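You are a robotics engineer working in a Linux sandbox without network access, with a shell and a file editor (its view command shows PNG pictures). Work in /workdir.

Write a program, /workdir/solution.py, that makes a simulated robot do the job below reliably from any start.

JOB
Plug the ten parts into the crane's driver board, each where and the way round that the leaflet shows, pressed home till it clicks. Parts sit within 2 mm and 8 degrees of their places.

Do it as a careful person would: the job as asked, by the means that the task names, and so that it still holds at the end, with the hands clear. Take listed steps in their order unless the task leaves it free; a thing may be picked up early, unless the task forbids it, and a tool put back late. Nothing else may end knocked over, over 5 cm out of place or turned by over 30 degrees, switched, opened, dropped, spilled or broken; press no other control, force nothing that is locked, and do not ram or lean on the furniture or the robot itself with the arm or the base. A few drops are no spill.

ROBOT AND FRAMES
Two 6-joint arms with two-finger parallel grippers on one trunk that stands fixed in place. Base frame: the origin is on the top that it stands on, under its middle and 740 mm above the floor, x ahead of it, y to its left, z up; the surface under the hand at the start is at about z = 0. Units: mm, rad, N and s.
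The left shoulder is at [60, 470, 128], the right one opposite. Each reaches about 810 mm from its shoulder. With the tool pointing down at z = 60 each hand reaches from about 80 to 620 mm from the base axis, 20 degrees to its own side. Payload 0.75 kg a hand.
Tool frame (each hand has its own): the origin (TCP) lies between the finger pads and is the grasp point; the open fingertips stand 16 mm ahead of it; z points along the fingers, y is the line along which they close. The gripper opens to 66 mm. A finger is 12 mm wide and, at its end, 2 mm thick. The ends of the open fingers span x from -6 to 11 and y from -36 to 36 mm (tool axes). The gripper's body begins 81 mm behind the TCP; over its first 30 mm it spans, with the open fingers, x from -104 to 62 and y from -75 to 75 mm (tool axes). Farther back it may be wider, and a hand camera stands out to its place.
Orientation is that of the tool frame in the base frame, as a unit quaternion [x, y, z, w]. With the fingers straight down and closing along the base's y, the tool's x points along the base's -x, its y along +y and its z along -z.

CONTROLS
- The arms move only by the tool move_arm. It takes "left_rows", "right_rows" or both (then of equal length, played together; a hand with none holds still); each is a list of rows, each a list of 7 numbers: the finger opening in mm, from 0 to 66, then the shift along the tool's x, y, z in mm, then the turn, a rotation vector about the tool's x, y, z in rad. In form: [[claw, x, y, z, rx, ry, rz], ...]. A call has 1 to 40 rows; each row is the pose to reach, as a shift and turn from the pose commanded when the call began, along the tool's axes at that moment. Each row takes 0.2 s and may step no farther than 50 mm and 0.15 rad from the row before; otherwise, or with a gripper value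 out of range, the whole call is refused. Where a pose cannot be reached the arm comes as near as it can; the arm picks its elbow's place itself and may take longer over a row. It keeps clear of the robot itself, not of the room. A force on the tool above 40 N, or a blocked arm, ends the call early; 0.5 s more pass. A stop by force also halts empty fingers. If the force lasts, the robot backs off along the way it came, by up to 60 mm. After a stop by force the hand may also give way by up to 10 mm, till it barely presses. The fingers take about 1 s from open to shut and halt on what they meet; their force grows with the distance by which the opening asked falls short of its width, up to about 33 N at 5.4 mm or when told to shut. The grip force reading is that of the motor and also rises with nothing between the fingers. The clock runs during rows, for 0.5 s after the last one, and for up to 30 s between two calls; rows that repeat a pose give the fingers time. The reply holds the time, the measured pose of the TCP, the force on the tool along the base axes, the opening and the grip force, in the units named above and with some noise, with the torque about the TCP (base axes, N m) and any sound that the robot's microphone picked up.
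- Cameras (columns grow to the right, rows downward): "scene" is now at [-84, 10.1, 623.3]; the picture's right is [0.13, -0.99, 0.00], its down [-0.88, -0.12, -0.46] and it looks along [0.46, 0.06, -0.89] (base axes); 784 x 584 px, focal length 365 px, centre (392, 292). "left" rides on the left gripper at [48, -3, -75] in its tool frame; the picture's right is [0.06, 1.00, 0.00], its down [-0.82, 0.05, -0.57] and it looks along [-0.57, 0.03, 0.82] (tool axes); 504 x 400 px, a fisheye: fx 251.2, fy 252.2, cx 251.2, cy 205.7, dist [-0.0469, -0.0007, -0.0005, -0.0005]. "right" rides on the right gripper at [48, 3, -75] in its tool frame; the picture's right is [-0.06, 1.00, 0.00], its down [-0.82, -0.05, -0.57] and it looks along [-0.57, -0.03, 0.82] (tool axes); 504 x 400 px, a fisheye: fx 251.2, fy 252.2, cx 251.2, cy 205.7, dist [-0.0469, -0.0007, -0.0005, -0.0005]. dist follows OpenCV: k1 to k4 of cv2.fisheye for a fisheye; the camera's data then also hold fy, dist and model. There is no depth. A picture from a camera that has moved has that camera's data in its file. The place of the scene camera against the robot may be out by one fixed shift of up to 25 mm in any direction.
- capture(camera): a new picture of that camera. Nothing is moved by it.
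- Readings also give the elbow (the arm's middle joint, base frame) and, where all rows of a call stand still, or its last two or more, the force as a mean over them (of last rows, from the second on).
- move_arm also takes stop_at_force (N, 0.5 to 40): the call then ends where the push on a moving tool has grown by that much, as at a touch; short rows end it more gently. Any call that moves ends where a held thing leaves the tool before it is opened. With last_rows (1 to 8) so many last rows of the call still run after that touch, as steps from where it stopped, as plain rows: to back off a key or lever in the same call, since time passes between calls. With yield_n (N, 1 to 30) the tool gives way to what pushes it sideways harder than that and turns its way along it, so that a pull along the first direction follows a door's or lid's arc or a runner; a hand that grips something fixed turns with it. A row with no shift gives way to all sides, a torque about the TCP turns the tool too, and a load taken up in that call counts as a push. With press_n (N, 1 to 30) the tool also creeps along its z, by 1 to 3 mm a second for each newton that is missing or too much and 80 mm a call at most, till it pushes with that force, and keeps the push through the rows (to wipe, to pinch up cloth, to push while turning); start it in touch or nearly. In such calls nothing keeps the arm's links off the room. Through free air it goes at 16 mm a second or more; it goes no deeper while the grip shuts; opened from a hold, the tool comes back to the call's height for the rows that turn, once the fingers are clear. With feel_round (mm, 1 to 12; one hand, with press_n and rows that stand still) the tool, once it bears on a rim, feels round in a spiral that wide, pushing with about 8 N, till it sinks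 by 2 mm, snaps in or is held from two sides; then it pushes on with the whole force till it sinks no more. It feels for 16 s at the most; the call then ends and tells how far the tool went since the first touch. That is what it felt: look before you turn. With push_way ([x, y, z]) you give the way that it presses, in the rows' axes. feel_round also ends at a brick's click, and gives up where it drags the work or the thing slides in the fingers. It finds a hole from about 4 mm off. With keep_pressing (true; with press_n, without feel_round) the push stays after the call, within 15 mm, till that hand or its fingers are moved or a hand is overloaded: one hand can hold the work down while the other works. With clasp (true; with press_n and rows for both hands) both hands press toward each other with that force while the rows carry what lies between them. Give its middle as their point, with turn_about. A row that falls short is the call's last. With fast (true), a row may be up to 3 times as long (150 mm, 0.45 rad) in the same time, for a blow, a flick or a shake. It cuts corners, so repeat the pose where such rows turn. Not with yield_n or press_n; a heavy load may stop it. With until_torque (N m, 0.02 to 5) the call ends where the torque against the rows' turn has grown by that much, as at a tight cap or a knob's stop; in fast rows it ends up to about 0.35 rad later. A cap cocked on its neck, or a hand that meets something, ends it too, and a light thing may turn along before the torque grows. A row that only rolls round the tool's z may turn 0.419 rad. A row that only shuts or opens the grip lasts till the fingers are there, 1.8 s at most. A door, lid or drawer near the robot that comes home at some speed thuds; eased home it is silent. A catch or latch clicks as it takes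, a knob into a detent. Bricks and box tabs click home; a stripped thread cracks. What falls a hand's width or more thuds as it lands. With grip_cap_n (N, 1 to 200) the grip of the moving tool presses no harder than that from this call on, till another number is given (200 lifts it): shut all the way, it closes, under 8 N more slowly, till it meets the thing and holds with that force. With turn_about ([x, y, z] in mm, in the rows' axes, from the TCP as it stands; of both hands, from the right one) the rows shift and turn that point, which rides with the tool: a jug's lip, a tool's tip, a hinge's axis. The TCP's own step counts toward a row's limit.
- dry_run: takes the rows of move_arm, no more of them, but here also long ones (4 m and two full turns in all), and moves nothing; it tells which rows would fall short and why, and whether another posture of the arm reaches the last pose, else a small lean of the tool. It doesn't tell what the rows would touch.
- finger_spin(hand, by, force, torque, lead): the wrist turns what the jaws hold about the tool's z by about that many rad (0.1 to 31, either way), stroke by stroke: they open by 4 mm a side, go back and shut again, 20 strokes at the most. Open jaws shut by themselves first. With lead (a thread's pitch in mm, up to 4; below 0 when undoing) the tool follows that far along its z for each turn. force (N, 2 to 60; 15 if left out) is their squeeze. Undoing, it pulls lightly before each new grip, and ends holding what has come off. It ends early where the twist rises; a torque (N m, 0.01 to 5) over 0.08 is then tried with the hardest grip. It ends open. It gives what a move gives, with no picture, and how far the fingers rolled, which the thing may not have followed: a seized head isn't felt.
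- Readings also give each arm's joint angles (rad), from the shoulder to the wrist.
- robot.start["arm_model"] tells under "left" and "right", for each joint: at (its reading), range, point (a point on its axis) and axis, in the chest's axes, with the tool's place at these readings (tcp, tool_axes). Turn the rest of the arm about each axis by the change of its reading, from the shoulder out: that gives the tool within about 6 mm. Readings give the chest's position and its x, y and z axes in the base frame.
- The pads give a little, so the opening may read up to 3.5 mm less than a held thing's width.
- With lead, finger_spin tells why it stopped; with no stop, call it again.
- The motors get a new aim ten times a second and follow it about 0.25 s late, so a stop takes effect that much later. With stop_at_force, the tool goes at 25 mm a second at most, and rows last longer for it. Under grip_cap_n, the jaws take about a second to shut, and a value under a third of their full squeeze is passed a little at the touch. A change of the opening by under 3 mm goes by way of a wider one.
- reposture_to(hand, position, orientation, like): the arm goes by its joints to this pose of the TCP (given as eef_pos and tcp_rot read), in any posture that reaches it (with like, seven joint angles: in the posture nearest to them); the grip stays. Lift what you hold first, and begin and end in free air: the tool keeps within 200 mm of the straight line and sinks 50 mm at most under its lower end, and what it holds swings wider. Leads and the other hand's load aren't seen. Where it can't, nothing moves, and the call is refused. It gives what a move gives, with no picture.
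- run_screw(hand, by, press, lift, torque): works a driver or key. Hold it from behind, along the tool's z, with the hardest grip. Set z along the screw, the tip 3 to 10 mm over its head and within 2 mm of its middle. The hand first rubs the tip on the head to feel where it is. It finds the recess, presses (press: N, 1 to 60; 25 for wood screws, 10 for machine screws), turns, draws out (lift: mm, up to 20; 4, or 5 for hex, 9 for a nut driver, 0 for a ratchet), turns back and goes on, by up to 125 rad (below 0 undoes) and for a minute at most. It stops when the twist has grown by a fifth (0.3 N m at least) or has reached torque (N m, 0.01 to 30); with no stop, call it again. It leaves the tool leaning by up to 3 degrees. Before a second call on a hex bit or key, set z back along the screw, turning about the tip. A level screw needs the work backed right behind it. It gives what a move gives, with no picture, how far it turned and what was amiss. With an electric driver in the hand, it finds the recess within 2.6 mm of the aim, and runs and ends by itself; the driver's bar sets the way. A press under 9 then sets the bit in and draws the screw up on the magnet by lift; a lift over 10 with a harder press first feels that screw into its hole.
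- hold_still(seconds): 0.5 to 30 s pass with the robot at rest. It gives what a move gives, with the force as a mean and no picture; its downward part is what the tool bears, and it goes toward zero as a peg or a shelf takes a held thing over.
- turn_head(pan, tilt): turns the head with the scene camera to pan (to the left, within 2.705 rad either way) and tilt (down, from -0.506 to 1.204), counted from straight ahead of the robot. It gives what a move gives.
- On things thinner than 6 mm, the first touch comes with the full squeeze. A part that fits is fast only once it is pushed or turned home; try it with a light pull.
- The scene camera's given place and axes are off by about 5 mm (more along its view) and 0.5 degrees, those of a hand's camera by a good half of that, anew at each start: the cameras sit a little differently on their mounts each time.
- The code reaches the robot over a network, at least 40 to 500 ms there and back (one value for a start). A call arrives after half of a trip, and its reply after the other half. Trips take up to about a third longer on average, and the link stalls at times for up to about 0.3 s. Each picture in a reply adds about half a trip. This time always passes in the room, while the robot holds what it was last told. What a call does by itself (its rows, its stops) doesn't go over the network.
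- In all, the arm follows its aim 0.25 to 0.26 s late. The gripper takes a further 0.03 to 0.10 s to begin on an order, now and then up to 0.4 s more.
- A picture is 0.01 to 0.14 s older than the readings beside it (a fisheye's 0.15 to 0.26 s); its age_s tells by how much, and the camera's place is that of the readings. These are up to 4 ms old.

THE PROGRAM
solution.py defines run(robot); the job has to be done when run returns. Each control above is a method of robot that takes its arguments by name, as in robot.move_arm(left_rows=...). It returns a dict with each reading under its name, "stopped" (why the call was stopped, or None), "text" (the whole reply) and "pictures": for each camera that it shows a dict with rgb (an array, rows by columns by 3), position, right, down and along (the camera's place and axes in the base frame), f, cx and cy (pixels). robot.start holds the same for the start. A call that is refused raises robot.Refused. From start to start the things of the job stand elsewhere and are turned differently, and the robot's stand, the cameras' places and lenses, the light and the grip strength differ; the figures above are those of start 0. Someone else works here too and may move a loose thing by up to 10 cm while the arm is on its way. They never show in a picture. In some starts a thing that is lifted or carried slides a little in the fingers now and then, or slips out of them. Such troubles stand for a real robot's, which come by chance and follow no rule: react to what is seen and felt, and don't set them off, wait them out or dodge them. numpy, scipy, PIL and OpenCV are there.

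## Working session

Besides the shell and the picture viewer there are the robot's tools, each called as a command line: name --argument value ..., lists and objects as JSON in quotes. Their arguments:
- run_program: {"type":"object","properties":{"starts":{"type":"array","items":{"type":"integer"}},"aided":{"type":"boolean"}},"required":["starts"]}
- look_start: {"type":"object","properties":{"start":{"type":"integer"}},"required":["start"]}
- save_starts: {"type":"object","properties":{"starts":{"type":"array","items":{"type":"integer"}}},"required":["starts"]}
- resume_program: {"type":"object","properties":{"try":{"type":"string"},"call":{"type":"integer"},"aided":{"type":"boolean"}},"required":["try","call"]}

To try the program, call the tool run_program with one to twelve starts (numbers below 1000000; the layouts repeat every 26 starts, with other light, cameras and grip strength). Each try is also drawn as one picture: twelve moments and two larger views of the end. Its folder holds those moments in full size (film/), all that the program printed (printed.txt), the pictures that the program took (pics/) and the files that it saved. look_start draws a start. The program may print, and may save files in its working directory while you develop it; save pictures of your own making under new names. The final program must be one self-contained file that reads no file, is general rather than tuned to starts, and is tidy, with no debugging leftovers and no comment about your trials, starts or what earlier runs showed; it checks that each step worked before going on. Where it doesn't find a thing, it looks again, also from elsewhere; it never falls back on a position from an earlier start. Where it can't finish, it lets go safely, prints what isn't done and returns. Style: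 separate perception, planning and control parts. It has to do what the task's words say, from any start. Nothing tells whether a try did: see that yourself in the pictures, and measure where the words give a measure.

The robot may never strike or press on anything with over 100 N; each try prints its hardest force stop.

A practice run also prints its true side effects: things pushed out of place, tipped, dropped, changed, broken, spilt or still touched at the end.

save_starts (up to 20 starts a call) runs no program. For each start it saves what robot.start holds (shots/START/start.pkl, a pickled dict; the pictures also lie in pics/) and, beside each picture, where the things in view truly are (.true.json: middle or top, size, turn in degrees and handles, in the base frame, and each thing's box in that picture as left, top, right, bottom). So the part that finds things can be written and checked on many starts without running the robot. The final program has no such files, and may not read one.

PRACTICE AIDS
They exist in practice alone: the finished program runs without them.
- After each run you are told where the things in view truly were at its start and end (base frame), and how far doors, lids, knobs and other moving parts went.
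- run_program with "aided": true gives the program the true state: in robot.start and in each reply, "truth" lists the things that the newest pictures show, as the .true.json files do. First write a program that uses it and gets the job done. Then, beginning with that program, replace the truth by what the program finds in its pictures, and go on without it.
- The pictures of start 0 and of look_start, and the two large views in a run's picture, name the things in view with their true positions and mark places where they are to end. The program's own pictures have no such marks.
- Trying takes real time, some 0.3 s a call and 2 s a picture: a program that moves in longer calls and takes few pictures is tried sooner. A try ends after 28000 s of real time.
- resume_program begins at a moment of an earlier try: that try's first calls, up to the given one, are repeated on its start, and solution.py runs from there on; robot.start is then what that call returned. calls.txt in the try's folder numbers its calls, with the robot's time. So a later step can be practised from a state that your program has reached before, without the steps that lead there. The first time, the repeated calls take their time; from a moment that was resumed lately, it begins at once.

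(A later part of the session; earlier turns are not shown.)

```bash
cd /workdir && cat src/12_arm_model.py src/13_hand_model.py src/30_room.py src/31_route.py
```

```text
# ---- The arm -------------------------------------------------------------------------

TOOL_DOWN = np.diag([-1.0, 1.0, -1.0])


class Kinematics:
    """A six-joint arm with a ball wrist. Its roll joints count anticlockwise on both arms."""

    def __init__(self, start, side):
        model = {key: np.array(value) for key, value in start["arm_model"][side].items()}
        used = [0, 1, 3, 4, 5, 6]
        shoulder, elbow, wrist = model["point"][[1, 3, 5]]
        self.shoulder = shoulder + start["chest position"]
        self.upper, self.fore = norm(elbow - shoulder), norm(wrist - elbow)
        self.hand = norm(model["tcp"] - wrist)
        self.crank = np.arcsin((elbow - shoulder) @ np.cross(model["axis"][1], Z) / self.upper)
        self.crank -= model["at"][1]
        self.low, self.high = model["range"][used].T + np.array([[0.08], [-0.08]])
        self.low[2], self.low[4] = self.crank + 0.42, 0.3  # keep off the two singular postures

    def links(self, q):
        """Elbow, wrist and tool pose at the joint angles q."""
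        turn = rot(Z * q[0])
        lean = q[1] + self.crank
        elbow = self.shoulder + turn @ [self.upper * np.sin(lean), 0, self.upper * np.cos(lean)]
        turn = turn @ rot(Y * (q[1] + q[2]))
        wrist = elbow + turn[:, 2] * self.fore
        turn = turn @ rot(Z * q[3]) @ rot(Y * q[4]) @ rot(Z * q[5])
        return elbow, wrist, pose(turn, wrist + turn[:, 2] * self.hand)

    def forward(self, q):
        return self.links(q)[2]

    def inverse(self, tools):
        """Joint angles with the elbow up, for one pose or many; straight where a pose is too far."""
        wrist = tools[..., :3, 3] - self.hand * tools[..., :3, 2] - self.shoulder
        cosine = (norm(wrist) ** 2 - self.upper ** 2 - self.fore ** 2) / (2 * self.upper * self.fore)
        bend = np.arccos(np.clip(cosine, -1, 1))
        lean = np.arctan2(norm(wrist[..., :2]), wrist[..., 2])
        lean -= np.arctan2(self.fore * np.sin(bend), self.upper + self.fore * np.cos(bend))
        rest = rots(-Y, lean + bend) @ rots(-Z, heading(wrist)) @ tools[..., :3, :3]
        return np.stack([heading(wrist), lean - self.crank, bend + self.crank, heading(rest[..., 2]),
                         np.arccos(np.clip(rest[..., 2, 2], -1, 1)), heading(rest[..., 2, :] * [-1, 1, 1])], -1)

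    def leeway(self, q):
        """How far the joint that is nearest to a limit is from it."""
        return np.minimum(q - self.low, self.high - q).min(-1)


# ---- The hand (in the tool's frame) ----------------------------------------------------

FINGER_TIP = np.array([3.0, 0.0, 15.8])  # midway between the ends of the fingers
FINGER_CUTS = np.array([  # z; least and most x; inner and outer y, beyond half the opening
    (-81, -36, 30, 7.5, 30), (-55, -30, 29, 7, 29.5), (-42, -24.3, 21, 5.8, 27),
    (-30, -19.7, 18.3, 4.6, 22), (15.8, -2.2, 8.2, 0, 1.5)])
HAND_BLOCKS = (((36, -12, -95), (62, 12, -68)), ((-40, -75, -115), (40, 75, -81)),
               ((-104, -35, -130), (-40, 35, -83)), ((-50, -45, -235), (50, 45, -115)))
FINGER_HALF = 5.2  # half the width of a finger's end
WIDE_OPEN, RELEASE = 66.0, 7.0  # the full opening, and how far the fingers open on the board


def finger_sections(opening, levels):
    """The corners of both fingers' sections at those z (2 x levels x 4 x 3)."""
    back, front, inner, outer = (np.interp(levels, FINGER_CUTS[:, 0], cut) for cut in FINGER_CUTS.T[1:])
    one = np.array([(x, y + opening / 2, levels) for x in (back, front) for y in (inner, outer)])
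    return one.transpose(2, 0, 1) * np.reshape([(1, 1, 1), (1, -1, 1)], (2, 1, 1, 3))


def box_surface(low, high, spacing):
    grid = np.array(list(itertools.product(*(
        np.linspace(a, b, int(np.ceil((b - a) / spacing)) + 1) for a, b in zip(low, high)))))
    return grid[box_distance(grid, np.array(low), np.array(high)) > -1e-6]


HAND_BODY = np.concatenate([box_surface(low, high, 22) for low, high in HAND_BLOCKS])


def hand_points(opening, load=None):
    """Points on the surface of the hand and its load, and the room that each should be left."""
    corners = finger_sections(opening, FINGER_TIP[2] - np.r_[0:24:4, 24:96:9])
    fingers = np.concatenate([corners, (corners[:, :, :2] + corners[:, :, 2:]) / 2], 2).reshape(-1, 3)
    points = np.concatenate([fingers, HAND_BODY] + ([] if load is None else [load]))
    return points, np.interp(norm(points - FINGER_TIP), (20, 110, 200), (0.5, 7, 15))


OPEN_HAND = hand_points(WIDE_OPEN)


# ======================================================================================
# Planning
# ======================================================================================

class Room:
    """The table and the boxes (pose, low corner, high corner) that a hand has to keep off."""

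    def __init__(self, blocks):
        frames, lows, highs = map(np.array, zip(*blocks))
        self.axes, self.halves = frames[:, :3, :3], (highs - lows) / 2
        self.middles = frames[:, :3, 3] + np.einsum("nij,nj->ni", self.axes, (lows + highs) / 2)

    def _distances(self, points, which):
        local = (points[None] - self.middles[which, None]) @ self.axes[which]
        return box_distance(local, -self.halves[which, None], self.halves[which, None])

    def gaps(self, points, horizon=45.0):
        """How far each point is from anything, up to the horizon."""
        middle = points.mean(0)
        near = self._distances(middle[None], np.s_[:])[:, 0] < norm(points - middle).max() + horizon
        near &= self.middles[:, 2] + np.sum(np.abs(self.axes[:, 2]) * self.halves, 1) > points[:, 2].min() - horizon
        return np.minimum(self._distances(points, near).min(0, initial=horizon), points[:, 2])

    def clearance(self, tool, hand):
        """By how much the hand has more room than it needs. `hand` comes from hand_points()."""
        points, needs = apply(tool, hand[0]), hand[1]
        return min(np.min(self.gaps(points[some]) - needs[some]) for some in (needs < 3, needs >= 3))

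    def arm_clearance(self, model, q, hand):
        """The same for hand and forearm in a posture. `model` is the arm's calibration."""
        elbow, wrist, _ = model.kinematics.links(q)
        return min(self.clearance(model.tool(q), hand), self.gaps(np.linspace(elbow, wrist, 7), 70).min() - 45)


def facing(yaw, pitch=0.0, roll=0.0):
    """The hand's orientation: down, leant forward by pitch and sideways by roll, turned by yaw."""
    return rot(Z * yaw) @ rot(-Y * pitch) @ rot(X * roll) @ TOOL_DOWN


# ---- Paths -----------------------------------------------------------------------------

def raised(model, q, hand, height):
    """The posture with the shoulder drawn back till all of the hand is that high."""
    for _ in range(3):
        rise = height - apply(model.tool(q), hand[0])[:, 2].min()
        q = q - np.eye(6)[1] * max(rise, 0) / model.lever(q)
    return q


def plan_path(room, model, hand, start, goal, hub):
    """The postures that lead to the goal: straight if that is clear, else over the top or by the hub."""
    def shortfall(path):
        postures = np.concatenate([np.linspace(a, b, 2 + int(np.max(np.abs(b - a) * (16, 16, 14, 6, 6, 4))))
                                   for a, b in zip([start] + path, path)])
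        places = np.array([model.tool(q)[:3, 3] for q in postures])
        room_left = np.array([room.arm_clearance(model, q, hand) for q in postures])
        wanted = np.minimum(*(room_left[end] - 2 + 0.25 * norm((places - places[end])[:, :2]) for end in (0, -1)))
        return np.max(np.minimum(wanted, 16) - room_left)

    low, high = ([raised(model, q, hand, height) for q in (start, goal)] for height in (75, 125))
    tried = []
    for between in ([], low, high, [low[0], hub, low[1]],
                    [high[0], np.r_[hub[:3], start[3:]], hub, np.r_[hub[:3], goal[3:]], high[1]]):
        tried.append((shortfall(between + [goal]), between + [goal]))
        if tried[-1][0] <= 0:
            break
    return min(tried, key=lambda option: option[0])[1]


# ---- Places to look from ---------------------------------------------------------------

def viewing(turn, mount, target, distance, ahead=-0.1):
    """The tool's pose from which its camera sees the target, well clear of the fingers."""
    return pose(turn, target - turn @ (mount[:3, 3] + distance * unit(np.array([ahead, 0, 1]))))


def plan_calibration(room, model, start, count):
    """Postures to see the board from, varied enough to tell the arm's errors apart."""
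    random, postures, board = np.random.default_rng(0), [], model.board[:3, 3]
    for _ in range(6000):
        yaw, pitch, roll, distance, ahead = random.uniform((-np.pi, -0.6, -0.7, 170, -0.45), (np.pi, 1, 0.7, 310, -0.15))
        tool = viewing(facing(yaw, pitch, roll), model.mount, board, distance, ahead)
        q = model.joints(tool)
        if (model.kinematics.leeway(q) > 0 and 0.6 < unit((tool @ model.mount)[:3, 3] - board)[2] < 0.95
                and apply(tool, OPEN_HAND[0])[:, 2].min() > 75 and room.arm_clearance(model, q, OPEN_HAND) > 22):
            postures.append(q)
        if len(postures) == 100:
            break
    left, tour = [postures[index] for index in model.most_telling(postures, count)], [start]
    while left:
        tour.append(left.pop(np.argmin([np.abs(q - tour[-1]).max() for q in left])))
    return tour[1:]


def plan_views(room, model, target, distance, eyes):
    """Postures to see the target from at a slant, well apart from earlier eyes; the best first."""
    outward, options = heading(target - model.kinematics.shoulder), []
    for aside, pitch, farther in itertools.product(np.arange(-3, 3.1, 0.3), (25, 12, 38, 50, -15), (1, 1.3)):
        tool = viewing(facing(outward + aside, pitch * DEG), model.mount, target, distance * farther)
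        ray = unit((tool @ model.mount)[:3, 3] - target)
        apart = min([np.arccos(min(ray @ unit(eye - target), 1)) for eye in eyes], default=1)
        cost = 0.4 * abs(abs(aside) - 0.6) + abs(pitch - 25) / 40 + 2 * farther + 6 * max(0.55 - apart, 0)
        options.append((cost, tool))
    for _, tool in sorted(options, key=lambda option: option[0]):
        q = model.joints(tool)
        if model.kinematics.leeway(q) > 0.02 and room.arm_clearance(model, q, OPEN_HAND) > 12:
            yield q


# ---- Grasps, and the way of a part to its socket ---------------------------------------

@dataclass
class Grasp:
    tool: np.ndarray  # in the part's frame
    width: float
    cost: float

    @property
    def opening(self):
        return self.width + 14


def grasps_of(kind):
    """Grips across either level axis of the part, from all round that axis."""
    grasps, pitches = [], np.add.outer((-90, 0, 90, 180), (-40, -27, -14, 0, 14, 27, 40)).ravel() * DEG
    for across, sign, pitch in itertools.product((0, 1), (1, -1), pitches):
        closing, side = sign * EYE[across], EYE[1 - across]
        along = -Z * np.cos(pitch) + side * np.sin(pitch)
        beyond = 3 * abs(np.sin(pitch)) + FINGER_HALF * abs(np.cos(pitch)) - kind.girth[1 - across] / 2
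        back = max(beyond + (0.4 if kind is FUSE else 2), 0) * np.sign(np.sin(pitch).round(6))
        tip = Z * kind.waist + 3 * along - back * side
        tool = pose(np.c_[np.cross(closing, along), closing, along], tip) @ pose(shift=-FINGER_TIP)
        grasps.append(Grasp(tool, kind.girth[across], 0.15 * (kind.girth[across] > 1.5 * kind.girth[1 - across])))
    return grasps


def lean_cost(tools):
    """What speaks against gripping or letting go with the hand leant like this."""
    lean, roll = np.arccos(np.clip(-tools[..., 2, 2], -1, 1)), np.abs(tools[..., 2, 1])
    return np.where((lean < 52 * DEG) & (roll < 0.6), 0.5 * (lean / (45 * DEG)) ** 2 + 3 * roll ** 2, np.inf)


@dataclass
class Move:
    """One carry: by which arm, how gripped, and to where."""
    side: str
    grasp: Grasp
    goal: np.ndarray
    final: bool


class RoutePlanner:
    """Finds the cheapest chain of carries from where a part lies to its socket.

    Between two carries the part rests on a free spot, where the other arm may take it over or
    it is gripped anew from another side. Clearances are checked only along promising chains.
    """

    LONGEST = 4

    def __init__(self, socket, board, models, fixed, loose, spots):
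        self.kind, self.models, self.fixed, self.loose = socket.kind, models, fixed, loose
        self.holds = [(side, grasp) for side in models for grasp in grasps_of(self.kind)]
        self.seats = self.kind.alike(board @ socket.seat())
        self.ups = (Y, -Y) if self.kind is FUSE else (Z, X, -X, Y, -Y)
        self.rests = [(self.kind.lying(up, yaw, place), max(60 - room, 0) / 60 + 0.01 * rank + self._tippiness(up))
                      for rank, (place, room) in enumerate(spots)
                      for yaw in np.arange(0, 360, 30) * DEG for up in self.ups]

    def _tippiness(self, up):
        if up[2] or self.kind is FUSE:
            return 0
        return 0.3 * (np.abs(up[:2]) @ self.kind.girth) / min(self.kind.girth)

    def _reach_costs(self, places):
        tools = places[:, None] @ np.array([grasp.tool for _, grasp in self.holds])
        costs = lean_cost(tools)
        costs[-len(self.seats):] *= 1 if self.kind is FUSE else 7
        for side, model in self.models.items():
            some = np.isfinite(costs) & np.array([side == other for other, _ in self.holds])
            q = model.joints(tools[some])
            leeway = model.kinematics.leeway(q)
            costs[some] += np.where(leeway > 0.04, np.maximum(0.25 - leeway, 0) + 0.03 * np.abs(q[:, 5]), np.inf)
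        costs[-len(self.seats):, [side != "left" for side, _ in self.holds]] = np.inf
        return costs

    @staticmethod
    def _tightness(off_fixed, off_loose):
        if off_fixed < -4:
            return np.inf
        return max(2 - off_fixed, 0) ** 2 / 20 + min(max(3 - off_loose, 0) / 8, 1.5)

    def _floor_cost(self, up, grasp):
        """The least that the clearance costs for a part lying that way up, wherever it lies."""
        tool = self.kind.lying(up, 0, 0 * Z) @ grasp.tool
        if np.isinf(lean_cost(tool)):
            return np.inf
        points, needs = hand_points(grasp.opening)
        room_left = np.min(apply(tool, points)[:, 2] - needs)
        return self._tightness(room_left, room_left)

    def _clearance_cost(self, part, hold, seated):
        side, grasp = self.holds[hold]
        tool, hand = part @ grasp.tool, hand_points(grasp.width + RELEASE if seated else grasp.opening)
        room_left = self.fixed[side].arm_clearance(self.models[side], self.models[side].joints(tool), hand)
        return self._tightness(room_left, self.loose.clearance(tool, hand))

    def _cheapest(self, costs):
        """The cost of the cheapest chain, and the chain as pairs of place and hold for each grip and each release."""
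        carrying = np.array([1 + grasp.cost for _, grasp in self.holds])
        staying_there = np.r_[np.inf, [cost for _, cost in self.rests], np.zeros(len(self.seats))]
        totals, steps, best = np.r_[0, np.full(len(costs) - 1, np.inf)], [], (np.inf, 0, 0)
        for count in range(1, self.LONGEST + 1):
            gripped = totals[:, None] + costs
            released = gripped.min(0) + carrying + costs
            steps.append((gripped.argmin(0), released.argmin(1)))
            totals = released.min(1) + staying_there
            seat = len(costs) - len(self.seats) + totals[-len(self.seats):].argmin()
            best = min(best, (totals[seat], count, seat))
            totals[-len(self.seats):] = np.inf
        cost, count, place = best
        chain = []
        for source, hold in reversed(steps[:count]):
            chain = [(source[hold[place]], hold[place]), (place, hold[place])] + chain
            place = chain[0][0]
        return cost, chain

    def first_moves(self, part, sides, failed):
        """The first carries of the best chains, by arms of those sides. `failed` lists tool poses to shun."""
        places = np.array([part] + [rest for rest, _ in self.rests] + self.seats)
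        costs, checked = self._reach_costs(places), set()
        costs[0, [side not in sides for side, _ in self.holds]] = np.inf
        for (index, (_, grasp)), tool in itertools.product(enumerate(self.holds), failed):
            miss = difference(tool, part @ grasp.tool)
            costs[0, index] += 1.2 * (norm(miss[:3]) < 20 and norm(miss[3:]) < 25 * DEG)
        tightness = np.zeros(costs.shape)
        for first, up in enumerate(self.ups, 1):
            tightness[first:-len(self.seats):len(self.ups)] = [self._floor_cost(up, grasp) for _, grasp in self.holds]
        for slack in np.linspace(0, 4, 300):
            cost, chain = self._cheapest(costs + tightness)
            if np.isinf(cost):
                return
            hoped = sum(tightness[step] for step in chain)
            first_grips = [(0, hold) for hold in np.flatnonzero(np.isfinite(costs[0]))]
            for place, hold in set(chain + first_grips) - checked:
                tightness[place, hold] = self._clearance_cost(places[place], hold, place > len(self.rests))
                checked.add((place, hold))
            if sum(tightness[step] for step in chain) <= hoped + slack:
                place, hold = chain[1]
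                yield Move(*self.holds[hold], places[place], place > len(self.rests))
                costs[0, hold] = np.inf


# ---- Feeling for a socket --------------------------------------------------------------

class MouthSearch:
    """Where the part has to come down to enter its socket, given where it did not."""

    STEP, PLAY = 0.15, 0.6

    def __init__(self, unsure):
        """`unsure` is the level direction in which the part's place in the hand is least known."""
        line = np.arange(-30, 31) * self.STEP
        self.offsets = np.stack(np.meshgrid(line, line), -1)
        along, across = self.offsets @ unsure, self.offsets @ (unsure[::-1] * [1, -1])
        self.belief = sum(share * np.exp(-0.5 * ((along / 1.4) ** 2 + across ** 2) / spread ** 2) / spread ** 2
                          for share, spread in ((0.8, 0.5), (0.2, 1.2)))

    def missed(self, offset):
        self.belief *= 1 - 0.85 * np.exp(-(norm(self.offsets - offset) / self.PLAY) ** 3)

    def best(self):
        chance = cv2.GaussianBlur(self.belief, (0, 0), 0.4 / self.STEP)
        return self.offsets[np.unravel_index(chance.argmax(), chance.shape)]
```

```bash
cd /workdir && cat src/40_arm.py src/41_handling.py
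```

```text
# ======================================================================================
# Control
# ======================================================================================

class Setback(Exception):
    """A step did not work."""


@dataclass
class Load:
    """A part in a hand."""
    kind: Kind
    width: float
    pose: np.ndarray  # in the tool's frame
    source: np.ndarray  # the tool's pose when it was gripped


class Arm:
    """One arm with its gripper and camera. Poses are true ones, by way of the calibration.

    Each joint sags under its aim and sticks until the aim is off by more than its friction. The
    aims allow for both, and for a bias that is learnt from where each move ends.
    """

    FRICTION = np.array([2, 16, 6.5, 1.5, 3, 1.5]) * 1e-3  # rad
    STIFFNESS = np.array([100, 265, 227, 15, 40, 10]) * 1e3  # N mm per rad
    WEIGHTS = np.array([11, 6])  # N, as if at the elbow and at the wrist
    SHOULDER = np.eye(6)[1]
    FINE = np.array([False, True, False, True, True, True])  # the joints that do fine work
    ROW_SHIFT, ROW_TURN, ROWS = 46.0, 0.145, 40

    def __init__(self, robot, side, rest):
        self.robot, self.side = robot, side
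        self.kinematics = Kinematics(robot.start, side)
        self.bias, self.load = np.zeros(6), None
        self.clicks = 0  # parts heard to snap in, less those heard to pop out
        self._read(robot.start)
        self.aim, self.opening = self._aim_for(self.q, 0), WIDE_OPEN
        self.gains = white_balance(robot.start["pictures"][side])
        camera = Picture(robot.start["pictures"][side]).read_pose
        self.model = Calibration(self.kinematics, invert(self.kinematics.forward(self.q)) @ camera)
        self.rest = self.kinematics.inverse(rest)

    def _read(self, reply):
        turn = Rotation.from_quat(reply[f"{self.side}_tcp_rot"]).as_matrix()
        self.q = self.kinematics.inverse(pose(turn, reply[f"{self.side}_eef_pos"]))
        self.width = reply[f"{self.side}_grip_width"]
        for heard in re.findall(r"heard:(.*)", reply["text"]):
            self.clicks += heard.count("snap") - heard.count("pop")

    @property
    def tool(self):
        return self.model.tool(self.q)

    def look(self):
        picture = Picture(self.robot.capture(camera=self.side)["pictures"][self.side], self.gains)
        picture.pose = self.model.tool(self.model.joints_of(picture)) @ self.model.mount
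        picture.hidden = finger_mask(picture, self.model.mount, self.width)
        return picture

    def _steps(self, aims, pace):
        """The aims with as many between them as keeps each row within its limits."""
        steps = [self.aim]
        for goal in aims:
            count, longest = 1, np.inf
            while longest > 1:
                between = np.linspace(steps[-1], goal, count + 1)
                tools = [self.kinematics.forward(q) for q in between]
                longest = max(max(norm((a - b)[:3, 3]) / self.ROW_SHIFT, turn_angle(a, b) / self.ROW_TURN)
                              for a, b in zip(tools, tools[1:])) / pace
                count = int(np.ceil(count * longest))
            steps += list(between[1:])
        return steps[1:]

    def _rows(self, aims):
        origin = self.kinematics.forward(self.aim)
        rows = [[float(self.opening), *difference(origin, self.kinematics.forward(q)).tolist()] for q in aims]
        return {f"{self.side}_rows": rows}

    def play(self, aims, pace=1.0, rest=0):
        """Sends the joints' aims along a path, and holds the last for so many rows."""
        steps = self._steps([*aims, *[aims[-1]] * rest], pace)
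        for first in range(0, len(steps), self.ROWS):
            some = steps[first:first + self.ROWS]
            try:
                reply = self.robot.move_arm(**self._rows(some))
            except self.robot.Refused as refusal:
                raise Setback(refusal) from None
            self._read(reply)
            if reply["stopped"]:
                self.aim, self.bias = self.q, np.zeros(6)
                raise Setback(reply["stopped"])
            self.aim = some[-1]

    def reaches(self, q):
        """Whether the robot, which guards against meeting itself, would let the arm take that posture."""
        count = 12
        reply = self.robot.dry_run(**self._rows(np.linspace(self.aim, self._aim_for(q, 0), count)))
        trace("dry", self.model.tool(q)[:3, 3], reply["text"][:100])  # dev
        return not re.search(rf"fall short:[^(]*\b{count}\b", reply["text"])

    def _aim_for(self, q, way):
        """The aims that bring joints to q as they move that way, or that let them rest there."""
        elbow, wrist = (self.kinematics.links(q)[:2] - self.kinematics.shoulder) @ rot(Z * q[0])[:, 0]
        sag = np.r_[0, self.WEIGHTS @ (elbow, wrist), self.WEIGHTS[1] * (wrist - elbow), 0, 0, 0] / self.STIFFNESS
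        return q - sag + self.bias + np.clip(way / 0.002, -1, 1) * self.FRICTION

    def _learn(self, shortfall):
        self.bias = np.clip(self.bias + 0.65 * np.clip(shortfall, -0.015, 0.015), -0.025, 0.025)

    def follow(self, path, pace=1.0, rest=0):
        """Goes through postures, having first taken up the joints' slack."""
        moves = [(q, way) for q, way in zip(path, np.diff([self.q, *path], axis=0)) if np.any(way)]
        if moves:
            self.play([self._aim_for(*move) for move in [(self.q, moves[0][1])] + moves], pace, rest)
        if np.abs(path[-1] - self.q).max() > 0.07:
            self.aim = self._aim_for(self.q, 0)
            raise Setback(f"the {self.side} arm did not get where it was sent")
        if rest or pace < 0.5:
            self._learn(path[-1] - self.q)

    def glide(self, tool, pace=0.4, rest=0):
        """Goes to a pose nearby in a straight line."""
        start, way = self.tool, difference(self.tool, tool)
        shares = np.linspace(0, 1, 2 + int(norm(way[:3]) / (self.ROW_SHIFT * pace)))[1:]
        self.follow([self.model.joints(start @ nudge(share * way)) for share in shares], pace, rest)

    def _rates(self, q, point):
        """How a point of the tool moves, and the tool turns about the vertical, with each joint."""
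        tool = self.model.tool(q)
        return np.array([np.r_[apply(moved - tool, point), rotvec(moved @ invert(tool))[2]]
                         for moved in map(self.model.tool, q + 1e-4 * np.eye(6))]).T * 1e4

    def _fine_posture(self, tool, point, height, start=None):
        """The posture, reached by the fine joints, with the tool's point so high over its place."""
        q = np.array(self.q if start is None else start)
        for _ in range(2):
            now = self.model.tool(q)
            way = np.r_[apply(tool - now, point) + Z * height, rotvec(tool @ invert(now))[2]] * (1, 1, 1, 100)
            rates = self._rates(q, point)[:, self.FINE] * np.c_[[1, 1, 1, 100]]
            q[self.FINE] += np.linalg.solve(rates.T @ rates + 15 ** 2 * np.eye(4), rates.T @ way)
        return q

    def lower(self, tool, point, height, hop=None):
        """Sinks till the tool's point is so high over its place in that pose, and gives its offset.

        Below that place it may come to bear on something. With `hop` it first rises that high.
        """
        def aim(level, way):
            return np.where(self.FINE, self._aim_for(self._fine_posture(tool, point, level), way), self.aim)

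        down = self._fine_posture(tool, point, -2) - self._fine_posture(tool, point, 0)
        start, aims = apply(self.tool - tool, point)[2], []
        if hop is not None:
            start = hop - 1
            lifted = aim(hop, -down) - 0.004 * self.SHOULDER
            aims = [np.where(self.SHOULDER, lifted, self.aim), lifted, lifted, aim(start, down)]
        levels = np.linspace(start, height, 2 + int(abs(start - height) / 3))[1:]
        self.play(aims + [aim(level, down) for level in levels])
        offset = apply(self.tool - tool, point)
        self._learn(self._fine_posture(tool, point, height if height > 0 else offset[2]) - self.q)
        trace("    lower", height, offset, rotvec(self.tool @ invert(tool)) / DEG, (self.bias * 1e3).round(), ((self.aim - self._aim_for(self.q, 0)) * 1e3).round())  # dev
        return offset

    def approach(self, tool, point, heights):
        """Comes down over a pose: first with all joints, then in fine steps through those heights."""
        for above in (6, 4, 2):
            over = self.model.tool(self._fine_posture(tool, point, heights[0] + above, self.model.joints(tool)))
            self.glide(over, 0.3)
            trace("    glide", apply(self.tool - over, point), rotvec(self.tool @ invert(tool)) / DEG, (self.bias * 1e3).round())  # dev
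            if norm(apply(self.tool - over, point)[:2]) < 2 and turn_angle(self.tool, over) < 0.8 * DEG:
                break
        for height in heights:
            self.lower(tool, point, height)

    def press(self, point, force):
        """Pushes a point of the tool straight down with about that force."""
        self.play([self._aim_for(self.q, self.SHOULDER) - self._rates(self.q, point)[2] * force / self.STIFFNESS], 0.15)

    def grip(self, opening):
        self.opening = min(opening, WIDE_OPEN)
        self.play([self.aim], rest=1)


# ---- Moving about and looking ----------------------------------------------------------

class Station:
    """The robot at its bench: both arms, what is known round them, and safe travel."""

    def __init__(self, robot):
        self.robot, self.bench, self.finder = robot, Bench(), BoardFinder()
        self.gains = white_balance(robot.start["pictures"]["scene"])
        self.arms = {"left": Arm(robot, "left", pose(facing(-0.4), (290, 380, 150))),
                     "right": Arm(robot, "right", pose(facing(0.6), (280, -350, 200)))}

    def other(self, arm):
        return self.arms["right" if arm.side == "left" else "left"]

    def fixed_blocks(self, arm):
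        """What the arm must never touch, the other hand at its rest included."""
        hand = self.other(arm).model.tool(self.other(arm).rest)
        return self.bench.fixed_blocks() + [(hand, np.array([-105, -78, -240]), np.array([65, 78, 20]))]

    def room(self, arm):
        return Room(self.fixed_blocks(arm) + self.bench.loose_blocks())

    @property
    def clicks(self):
        return sum(arm.clicks for arm in self.arms.values())

    def arm_for(self, place):
        """The arm to look at a place with: the one on the board's side, if it reaches."""
        left, right = self.arms.values()
        reach = [norm((place - arm.kinematics.shoulder)[:2]) for arm in (left, right)]
        return left if reach[0] < max(575, reach[1]) else right

    def admits(self, arm, q):
        """Whether a posture is allowed. Near the mast the robot is asked."""
        if norm(arm.model.tool(q)[:2, 3]) > 240:
            return True
        self.park(self.other(arm))
        return arm.reaches(q)

    def travel(self, arm, goal, rest=2):
        """Takes an arm to a posture, with the other one out of the way."""
        if goal is not arm.rest:
            self.park(self.other(arm))
        hand = hand_points(max(arm.width, arm.opening), arm.load and apply(arm.load.pose, arm.load.kind.shape.corners))
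        arm.follow(plan_path(self.room(arm), arm.model, hand, arm.q, goal, arm.rest), 1.0, rest)

    def park(self, *arms):
        for arm in arms:
            if np.abs(arm.q - arm.rest).max() > 0.1:
                self.travel(arm, arm.rest, rest=0)

    def survey(self):
        """Looks over the table with the scene camera. Gives the board's rough pose, or None."""
        self.park(*self.arms.values())
        self.bench.survey(Picture(self.robot.capture(camera="scene")["pictures"]["scene"], self.gains))
        return rough_board(self.bench.view.picture)

    def catch_up(self):
        """Surveys the table, and measures the board anew if it has been moved."""
        seen, bench = self.survey(), self.bench
        if seen is not None and norm((seen - bench.board)[:2, 3]) > 20:
            picture = self.look_at(self.arms["left"], seen[:3, 3], 220)
            found = picture and self._read_board(picture, [seen, seen @ HALF_TURN])[0]
            if found and norm((picture.pose @ found[0] - bench.board)[:3, 3]) > 5:
                bench.board, bench.bare = picture.pose @ found[0], None
            self.survey()

    def _read_board(self, picture, guesses):
        """The board's measurement (or None) in a picture from a hand, and the guess that it bears out."""
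        (rough, _), guess = max(((self.finder.search(picture, invert(picture.pose) @ guess), guess)
                                 for guess in guesses), key=lambda option: option[0][1])
        found = self.finder.measure(picture, rough)
        return found if found and len(found[1]) > 8 else None, guess

    def look_at(self, arm, target, distance, earlier=()):
        """A picture of the target from another side than the earlier ones, or None."""
        eyes = [picture.pose[:3, 3] for picture in earlier]
        postures = plan_views(self.room(arm), arm.model, target, distance, eyes)
        goal = next((q for q in postures if self.admits(arm, q)), None)
        if goal is None:
            return None
        arm.opening = WIDE_OPEN
        self.travel(arm, goal)
        return arm.look()

    def get_ready(self):
        """Clears the view, finds the board and calibrates both arms on it."""
        for arm in self.arms.values():
            arm.follow([arm.rest])
        bench = self.bench
        for pan, tilt in ((0.4, 1.0), (-0.2, 1.0), (0.1, 0.85), (0.1, 1.1)):
            bench.board = seen = self.survey()
            if seen is not None:
                break
            self.robot.turn_head(pan=pan, tilt=tilt)
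        else:
            raise Setback("the driver board is not in sight")
        bench.survey(bench.view.picture)
        self._calibrate(self.arms["left"], False)
        bench.board = self.arms["left"].model.board
        bench.add_landmark(seen[:3, 3], bench.board[:3, 3])
        bench.survey(bench.view.picture)
        self._calibrate(self.arms["right"], True)

    def _calibrate(self, arm, board_is_known):
        model = arm.model
        model.reset(self.bench.board, board_is_known)
        for count in (8, 14):
            for q in plan_calibration(self.room(arm), model, arm.q, count):
                self.travel(arm, q)
                picture = arm.look()
                ways_round = [model.board] + [model.board @ HALF_TURN] * (not board_is_known and not model.views)
                found, board = self._read_board(picture, ways_round)
                if found:
                    if not model.views:
                        model.reset(board, board_is_known)
                    model.add_view(picture, *found[1:])
                    trace("cal", arm.side, len(found[1]), model._misses().std())  # dev
            if len(model.views) >= 5:
                return
        raise Setback(f"the {arm.side} camera cannot read the board")
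```

```bash
cd /workdir && cat src/42_seek.py src/43_pick.py src/44_plug.py src/45_job.py
```

```text
# ---- Finding a part --------------------------------------------------------------------

@dataclass
class Find:
    """A loose part as one arm has seen it."""
    kind: Kind
    arm: Arm
    pose: np.ndarray

    @property
    def middle(self):
        return self.kind.middle(self.pose)


class Seeker:
    """Finds loose parts: roughly with the scene camera, then exactly with a hand's camera."""

    CLOSE, FAR, CERTAIN = 140, 280, 0.3

    def __init__(self, station):
        self.station, self.bench = station, station.bench

    def find(self, kind):
        """A loose part of that kind, or None."""
        self.station.catch_up()
        for place in self.bench.sightings(kind)[:4]:
            found = self.examine(kind, place)
            if found:
                if norm(found.middle - place) < 35:
                    self.bench.add_landmark(place, found.middle)
                return found
        return self._sweep(kind)

    def _sweep(self, kind):
        """Seeks a part all over the table with the hands' cameras."""
        tried = []
        for target in np.array([(x, y, 0.0) for y in (40, 210, 380, -130, -300) for x in (150, 320, 490)]):
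            picture = self.station.look_at(self.station.arm_for(target), target, self.FAR)
            if picture is not None:
                view, odd = self._flattened(picture, target, 150)
                for place, _ in view.sightings(kind, odd, 0.3)[:2]:
                    if all(norm(place - other) > 20 for other in tried):
                        tried.append(place)
                        found = self.examine(kind, place)
                        if found:
                            return found
        return None

    def _flattened(self, picture, place, half):
        view = TableView(picture, place[:2] - half, place[:2] + half - 1e-3, max(place[2], 8))
        return view, view.odd * self.bench.within_reach(view)

    def examine(self, kind, place, doubt=45, arm=None):
        """Looks closely for a part within so many mm of the place. Gives a Find or None."""
        arm = arm or self.station.arm_for(place)
        pictures = [self.station.look_at(arm, place, self.CLOSE)]
        if pictures[0] is None:
            return None
        view, odd = self._flattened(pictures[0], place, 90)
        sightings = [(likeness * np.exp(-0.5 * (norm(at - place) / doubt) ** 2), at)
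                     for at, likeness in view.sightings(kind, odd, 0.1) if norm(at - place) < 1.3 * doubt]
        place = max(sightings, key=lambda sighting: sighting[0], default=(0, place))[1]
        for _ in range(3):
            picture = self.station.look_at(arm, place, self.CLOSE, pictures)
            pictures = [picture] * (picture is not None) + pictures
            part, views, lead = identify_part(pictures, kind, place, self.bench.floors(place))
            sure = certainty(views, part)
            trace("examine", kind.name, arm.side, place, kind.middle(part), part[2, :3], sure, lead, views=views, part=part)  # dev
            if sure < 0.6 * self.CERTAIN or lead < -0.1:
                return None
            place = kind.middle(part)
            if picture is None or (sure > self.CERTAIN and lead > 0.06):
                break
        if sure < self.CERTAIN or lead < 0:
            return None
        self.bench.revise(place, neighbours_of(views, part))
        return Find(kind, arm, part)


# ---- Picking up and putting down -------------------------------------------------------

class Carrier:
    """Grips parts and sets them down."""

    HOVER = 30.0

    def __init__(self, station):
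        self.station = station

    def pick(self, found, grasp):
        """Grips and lifts a part, and measures how it sits in the hand."""
        arm, kind = found.arm, found.kind
        arm.opening = WIDE_OPEN
        self.station.travel(arm, arm.model.joints(shifted(found.pose @ grasp.tool, Z * self.HOVER)))
        part, sure = relocate_part(arm.look(), kind, found.pose)
        trace("hover", kind.middle(part) - found.middle, turn_angle(part, found.pose) / DEG, sure, part=part, kind=kind)  # dev
        if sure < 0.15:
            raise Setback(f"the {kind.name} is no longer where it was seen")
        tool = part @ grasp.tool
        arm.grip(grasp.opening)
        arm.approach(tool, FINGER_TIP, (5, 2.5))
        height = -3 if kind is FUSE else 0
        for _ in range(3):
            short = arm.lower(tool, FINGER_TIP, height)[2]
            if short < 2:
                break
            height -= min(short - 1, 3)
        trace("at grasp", difference(tool, arm.tool)[:3], short)  # dev
        if short > 4:
            raise Setback(f"the fingers do not get down beside the {kind.name}")
        arm.grip(0)
        self._check_width(arm, kind, grasp.width)
        arm.load = Load(kind, grasp.width, squared(kind, invert(arm.tool) @ part), arm.tool)
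        self.inspect(arm, False)
        arm.glide(shifted(arm.tool, Z * 45))

    @staticmethod
    def _check_width(arm, kind, width):
        if not -3.2 < arm.width - width < 1.2:
            raise Setback(f"the {kind.name} is not square in the fingers, which are {arm.width:.0f} mm apart")

    def inspect(self, arm, carried):
        """Measures anew how the load sits in the hand, and gives the picture."""
        load, picture = arm.load, arm.look()
        self._check_width(arm, load.kind, load.width)
        held = locate_held(picture, arm.model.mount, load.kind, load.pose, carried)
        trace("held", arm.width, None if held is None else load.kind.middle(held - load.pose), part=load.pose if held is None else held, expected=load.pose, kind=load.kind, mount=arm.model.mount, carried=carried)  # dev
        if held is None:
            raise Setback(f"the {load.kind.name} does not sit in the fingers as it should")
        load.pose = held
        return picture

    def put_down(self, arm, tool):
        """Lowers the load over that pose of the tool till it bears on the floor, lets go and rises."""
        self.station.travel(arm, arm.model.joints(shifted(tool, Z * self.HOVER)), rest=0)
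        arm.approach(tool, FINGER_TIP, (6, 3))
        for height in (-2.5, -5.5, -8.5):
            if arm.lower(tool, FINGER_TIP, height)[2] > height + 1.3:
                break
        trace("put", (arm.tool - tool)[:3, 3])  # dev
        self.let_go(arm, 12)

    @staticmethod
    def let_go(arm, wider):
        arm.grip(max(arm.width + 1 + wider, arm.opening))
        arm.load = None
        arm.glide(shifted(arm.tool, Z * 40))

    def unload(self, arm):
        """Empties the hand after a setback: a part that is still held goes back onto the table."""
        load, bench = arm.load, self.station.bench
        if load:
            arm.grip(0)
        if not load or arm.width < 3:
            return self.let_go(arm, RELEASE if arm.opening == 0 else 0)
        lay = load.source @ load.pose
        foot = np.r_[load.kind.middle(lay)[:2], load.kind.bottom(lay)]
        tools = [load.source] * (not bench.is_on_board(foot, BOARD_HALF))
        tools += [shifted(load.source, spot - foot) for spot, _ in bench.free_spots()]
        reached = [tool for tool in tools if arm.kinematics.leeway(arm.model.joints(tool)) > -0.05]
        arm.glide(shifted(arm.tool, Z * 15))
        return self.put_down(arm, next(iter(reached), load.source))


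# ---- Plugging in -----------------------------------------------------------------------

class Plugger:
    """Brings a held part into its socket and presses it till it clicks."""

    HOVER, PECKS = 24.0, 8
    HAND_FORCES, TIP_FORCES = (7, 12), (10, 15, 20, 25)

    def __init__(self, station, carrier):
        self.station, self.bench, self.carrier = station, station.bench, carrier

    def plug(self, arm, socket, goal):
        """Plugs the arm's load in. `goal` tells which of its equal ways round is meant."""
        load, seat, clicks, search = arm.load, invert(self.bench.board) @ goal, arm.clicks, None
        for _ in range(3):
            before = load.pose
            self._sight(arm, shifted(seat, Z * (socket.depth + self.HOVER)))
            if search is None or norm((load.pose - before)[:3, 3]) > 0.8:
                search = MouthSearch(unit(np.cross(arm.tool[:3, 1], Z)[:2]))
            tips, on_rim = load.pose[:3, 3], shifted(self.bench.board @ seat, Z * socket.depth) @ invert(load.pose)
            if self._enter(arm, on_rim, tips, search):
                break
        else:
            raise Setback(f"the {load.kind.name} does not go in")
        self._press(arm, shifted(on_rim, -Z * socket.depth), tips, self.HAND_FORCES, clicks)
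        self.carrier.let_go(arm, RELEASE)
        trace("released", arm.clicks - clicks)  # dev
        if arm.clicks <= clicks:
            self.press_home(arm, socket)
        if not self.is_home(arm, socket, arm.clicks > clicks):
            raise Setback(f"the {load.kind.name} is not home")

    def _sight(self, arm, hover):
        """Holds the load at that pose over the board, and measures both in one picture."""
        load, board = arm.load, self.bench.board
        tool = board @ hover @ invert(load.pose)
        if norm((tool - arm.tool)[:2, 3]) < 10:
            arm.glide(shifted(arm.tool, Z * (tool - arm.tool)[2, 3]), rest=2)
        else:
            self.station.travel(arm, arm.model.joints(tool))
        picture = self.carrier.inspect(arm, True)
        blocks = self.bench.board_blocks() + [load.kind.block(invert(board) @ arm.tool @ load.pose)]
        found = self.station.finder.measure(picture, invert(picture.pose) @ board, (1, 0.3 * DEG), blocks, 3)
        trace("board", found and len(found[1]), found and (picture.pose @ found[0] @ hover - board @ hover)[:3, 3])  # dev
        if found:
            self.bench.board = picture.pose @ found[0]

    def _enter(self, arm, on_rim, tips, search):
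        """Sets the part down lightly here and there till it sinks in. Tells if it did."""
        clicks = arm.clicks
        arm.approach(shifted(on_rim, np.r_[search.best(), 0]), tips, (6, 4, 2))
        for peck in range(self.PECKS):
            aside = np.r_[search.best(), 0]
            offset = aside + arm.lower(shifted(on_rim, aside), tips, -3.5, 4 if peck else None)
            if -2.5 < offset[2] < -0.9:
                offset = aside + arm.lower(shifted(on_rim, aside), tips, -6)
            trace("peck", aside[:2], offset, arm.clicks - clicks, tool=arm.tool)  # dev
            if arm.clicks > clicks or (offset[2] < -2.5 and norm(offset[:2]) < 2.6):
                return True
            search.missed(offset[:2])
        return False

    @staticmethod
    def _press(arm, home, point, forces, clicks):
        """Presses ever harder toward that pose till there is one more click; then eases off."""
        for force in forces:
            offset = apply(arm.tool - home, point)
            if arm.clicks > clicks or offset[2] < -4 or norm(offset[:2]) > 4:
                break
            arm.press(point, force)
            trace("  press", force, apply(arm.tool - home, point), rotvec(arm.tool @ invert(home)) / DEG, arm.clicks - clicks)  # dev
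        arm.press(point, 1)

    def press_home(self, arm, socket):
        """Presses on the top of a part that stands in its socket, with the tips of the shut fingers."""
        top = max(piece.high[2] for piece in socket.kind.shape.solids if np.all(piece.low[:2] * piece.high[:2] < 0))
        place, clicks = apply(self.bench.board @ socket.seat(), Z * top), arm.clicks
        yaw = heading(place - arm.kinematics.shoulder) - np.clip(arm.q[5], -2.5, 2.5)
        tool = pose(facing(yaw), place) @ pose(shift=-FINGER_TIP)
        self.station.travel(arm, arm.model.joints(shifted(tool, Z * 35)))
        arm.grip(0)
        arm.approach(tool, FINGER_TIP, (socket.depth + 1,))
        arm.lower(tool, FINGER_TIP, -1)
        self._press(arm, tool, FINGER_TIP, self.TIP_FORCES, clicks)
        arm.glide(shifted(arm.tool, Z * 35))
        trace("pressed on top", arm.clicks - clicks)  # dev

    def is_home(self, arm, socket, clicked):
        """Looks at the socket under the hand. A click counts for more than a doubtful picture."""
        arm.grip(WIDE_OPEN)
        looks_home, turned_about = judge_seat(arm.look(), socket.kind, self.bench.board @ socket.seat())
        return (clicked or looks_home) and not turned_about


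# ---- The job ---------------------------------------------------------------------------

class Job:
    """Fills the sockets in the leaflet's order, checking each step and trying again where one fails."""

    ROUNDS, SETBACKS, CARRIES = 3, 6, 7

    def __init__(self, robot):
        self.station = Station(robot)
        self.bench, self.arms = self.station.bench, self.station.arms
        self.seeker, self.carrier = Seeker(self.station), Carrier(self.station)
        self.plugger = Plugger(self.station, self.carrier)

    def run(self):
        if any(self._attempt("Getting ready", self.station.get_ready) for _ in range(self.ROUNDS)):
            for _ in range(self.ROUNDS):
                for socket in SOCKETS:
                    if skip(socket): continue  # dev
                    if socket not in self.bench.seated:
                        checkpoint(self, socket)  # dev
                        self._fill(socket)
                self._attempt("Last check", self._review)
        any(self._attempt("Standing clear", self.station.park, *self.arms.values()) for _ in range(self.ROUNDS))
        for socket in SOCKETS:
            if skip(socket): continue  # dev
            if socket not in self.bench.seated:
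                print(f"Not done: no {socket.kind.name} is plugged into {socket.label}.")

    def _attempt(self, label, step, *arguments):
        """Takes a step and tells if it went through. After a setback the hands are emptied safely."""
        try:
            step(*arguments)
            return True
        except Setback as setback:
            print(f"{label}: {setback}")
        for arm in self.arms.values():
            for _ in range(3 if np.abs(arm.q - arm.rest).max() > 0.1 else 0):
                with contextlib.suppress(Setback):
                    self.carrier.unload(arm)
                    break
        return False

    def _fill(self, socket):
        shunned = []
        any(self._attempt(socket.label, self._fetch, socket, shunned) for _ in range(self.SETBACKS))

    def _fetch(self, socket, shunned):
        """Finds a part and carries it, by stages if need be, into the socket.

        `shunned` gathers the tool poses of the grips that came to nothing.
        """
        found = self.seeker.find(socket.kind)
        if found is None:
            print(f"{socket.label}: no loose {socket.kind.name} is in sight")
            return
        for _ in range(self.CARRIES):
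            found, move = self._plan(socket, found, shunned)
            shunned.append(found.pose @ move.grasp.tool)
            self.carrier.pick(found, move.grasp)
            if move.final:
                self.plugger.plug(found.arm, socket, move.goal)
                self.bench.seated.append(socket)
                return
            self.carrier.put_down(found.arm, move.goal @ invert(found.arm.load.pose))
            shunned.pop()
            found = self._see_again(socket.kind, socket.kind.middle(move.goal))
        raise Setback(f"the {socket.kind.name} cannot be brought the right way round")

    def _see_again(self, kind, place, arm=None):
        found = self.seeker.examine(kind, place, 20, arm)
        if found is None:
            raise Setback(f"the {kind.name} is not where it was")
        return found

    def _plan(self, socket, found, shunned):
        """The next carry, and the part as seen by the arm that is to make it."""
        def admitted(option):
            arm, tools = self.arms[option.side], (found.pose @ option.grasp.tool, option.goal @ option.grasp.tool)
            return all(self.station.admits(arm, arm.model.joints(shifted(tool, Z * lift - 8 * unit(tool[:3, 3]))))
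                       for tool in tools for lift in (0, 45))

        fixed = {side: Room(self.station.fixed_blocks(arm)) for side, arm in self.arms.items()}
        models = {side: arm.model for side, arm in self.arms.items()}
        for sides in (list(self.arms), None):
            loose = Room(self.bench.loose_blocks() + ROBOT_BLOCKS)
            planner = RoutePlanner(socket, self.bench.board, models, fixed, loose, self.bench.free_spots())
            move = next(filter(admitted, planner.first_moves(found.pose, sides or [found.arm.side], shunned)), None)
            if move is None:
                raise Setback(f"no hand can get at the {socket.kind.name}")
            trace("plan", move.side, "final" if move.final else found.kind.middle(move.goal), move.goal[2, :3], "w", move.grasp.width, "along", move.grasp.tool[:3, 2], (found.pose @ move.grasp.tool)[:3, 2])  # dev
            if move.side == found.arm.side:
                break
            found = self._see_again(socket.kind, found.middle, self.arms[move.side])
        return found, move

    def _review(self):
        """If a click is missing, presses the parts again and strikes off those that are not home."""
        arm, seated = self.arms["left"], self.bench.seated
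        for socket in seated[::-1]:
            if self.station.clicks < len(seated):
                clicks = arm.clicks
                self.plugger.press_home(arm, socket)
                if not self.plugger.is_home(arm, socket, arm.clicks > clicks):
                    seated.remove(socket)


def run(robot):
    Job(robot).run()
```

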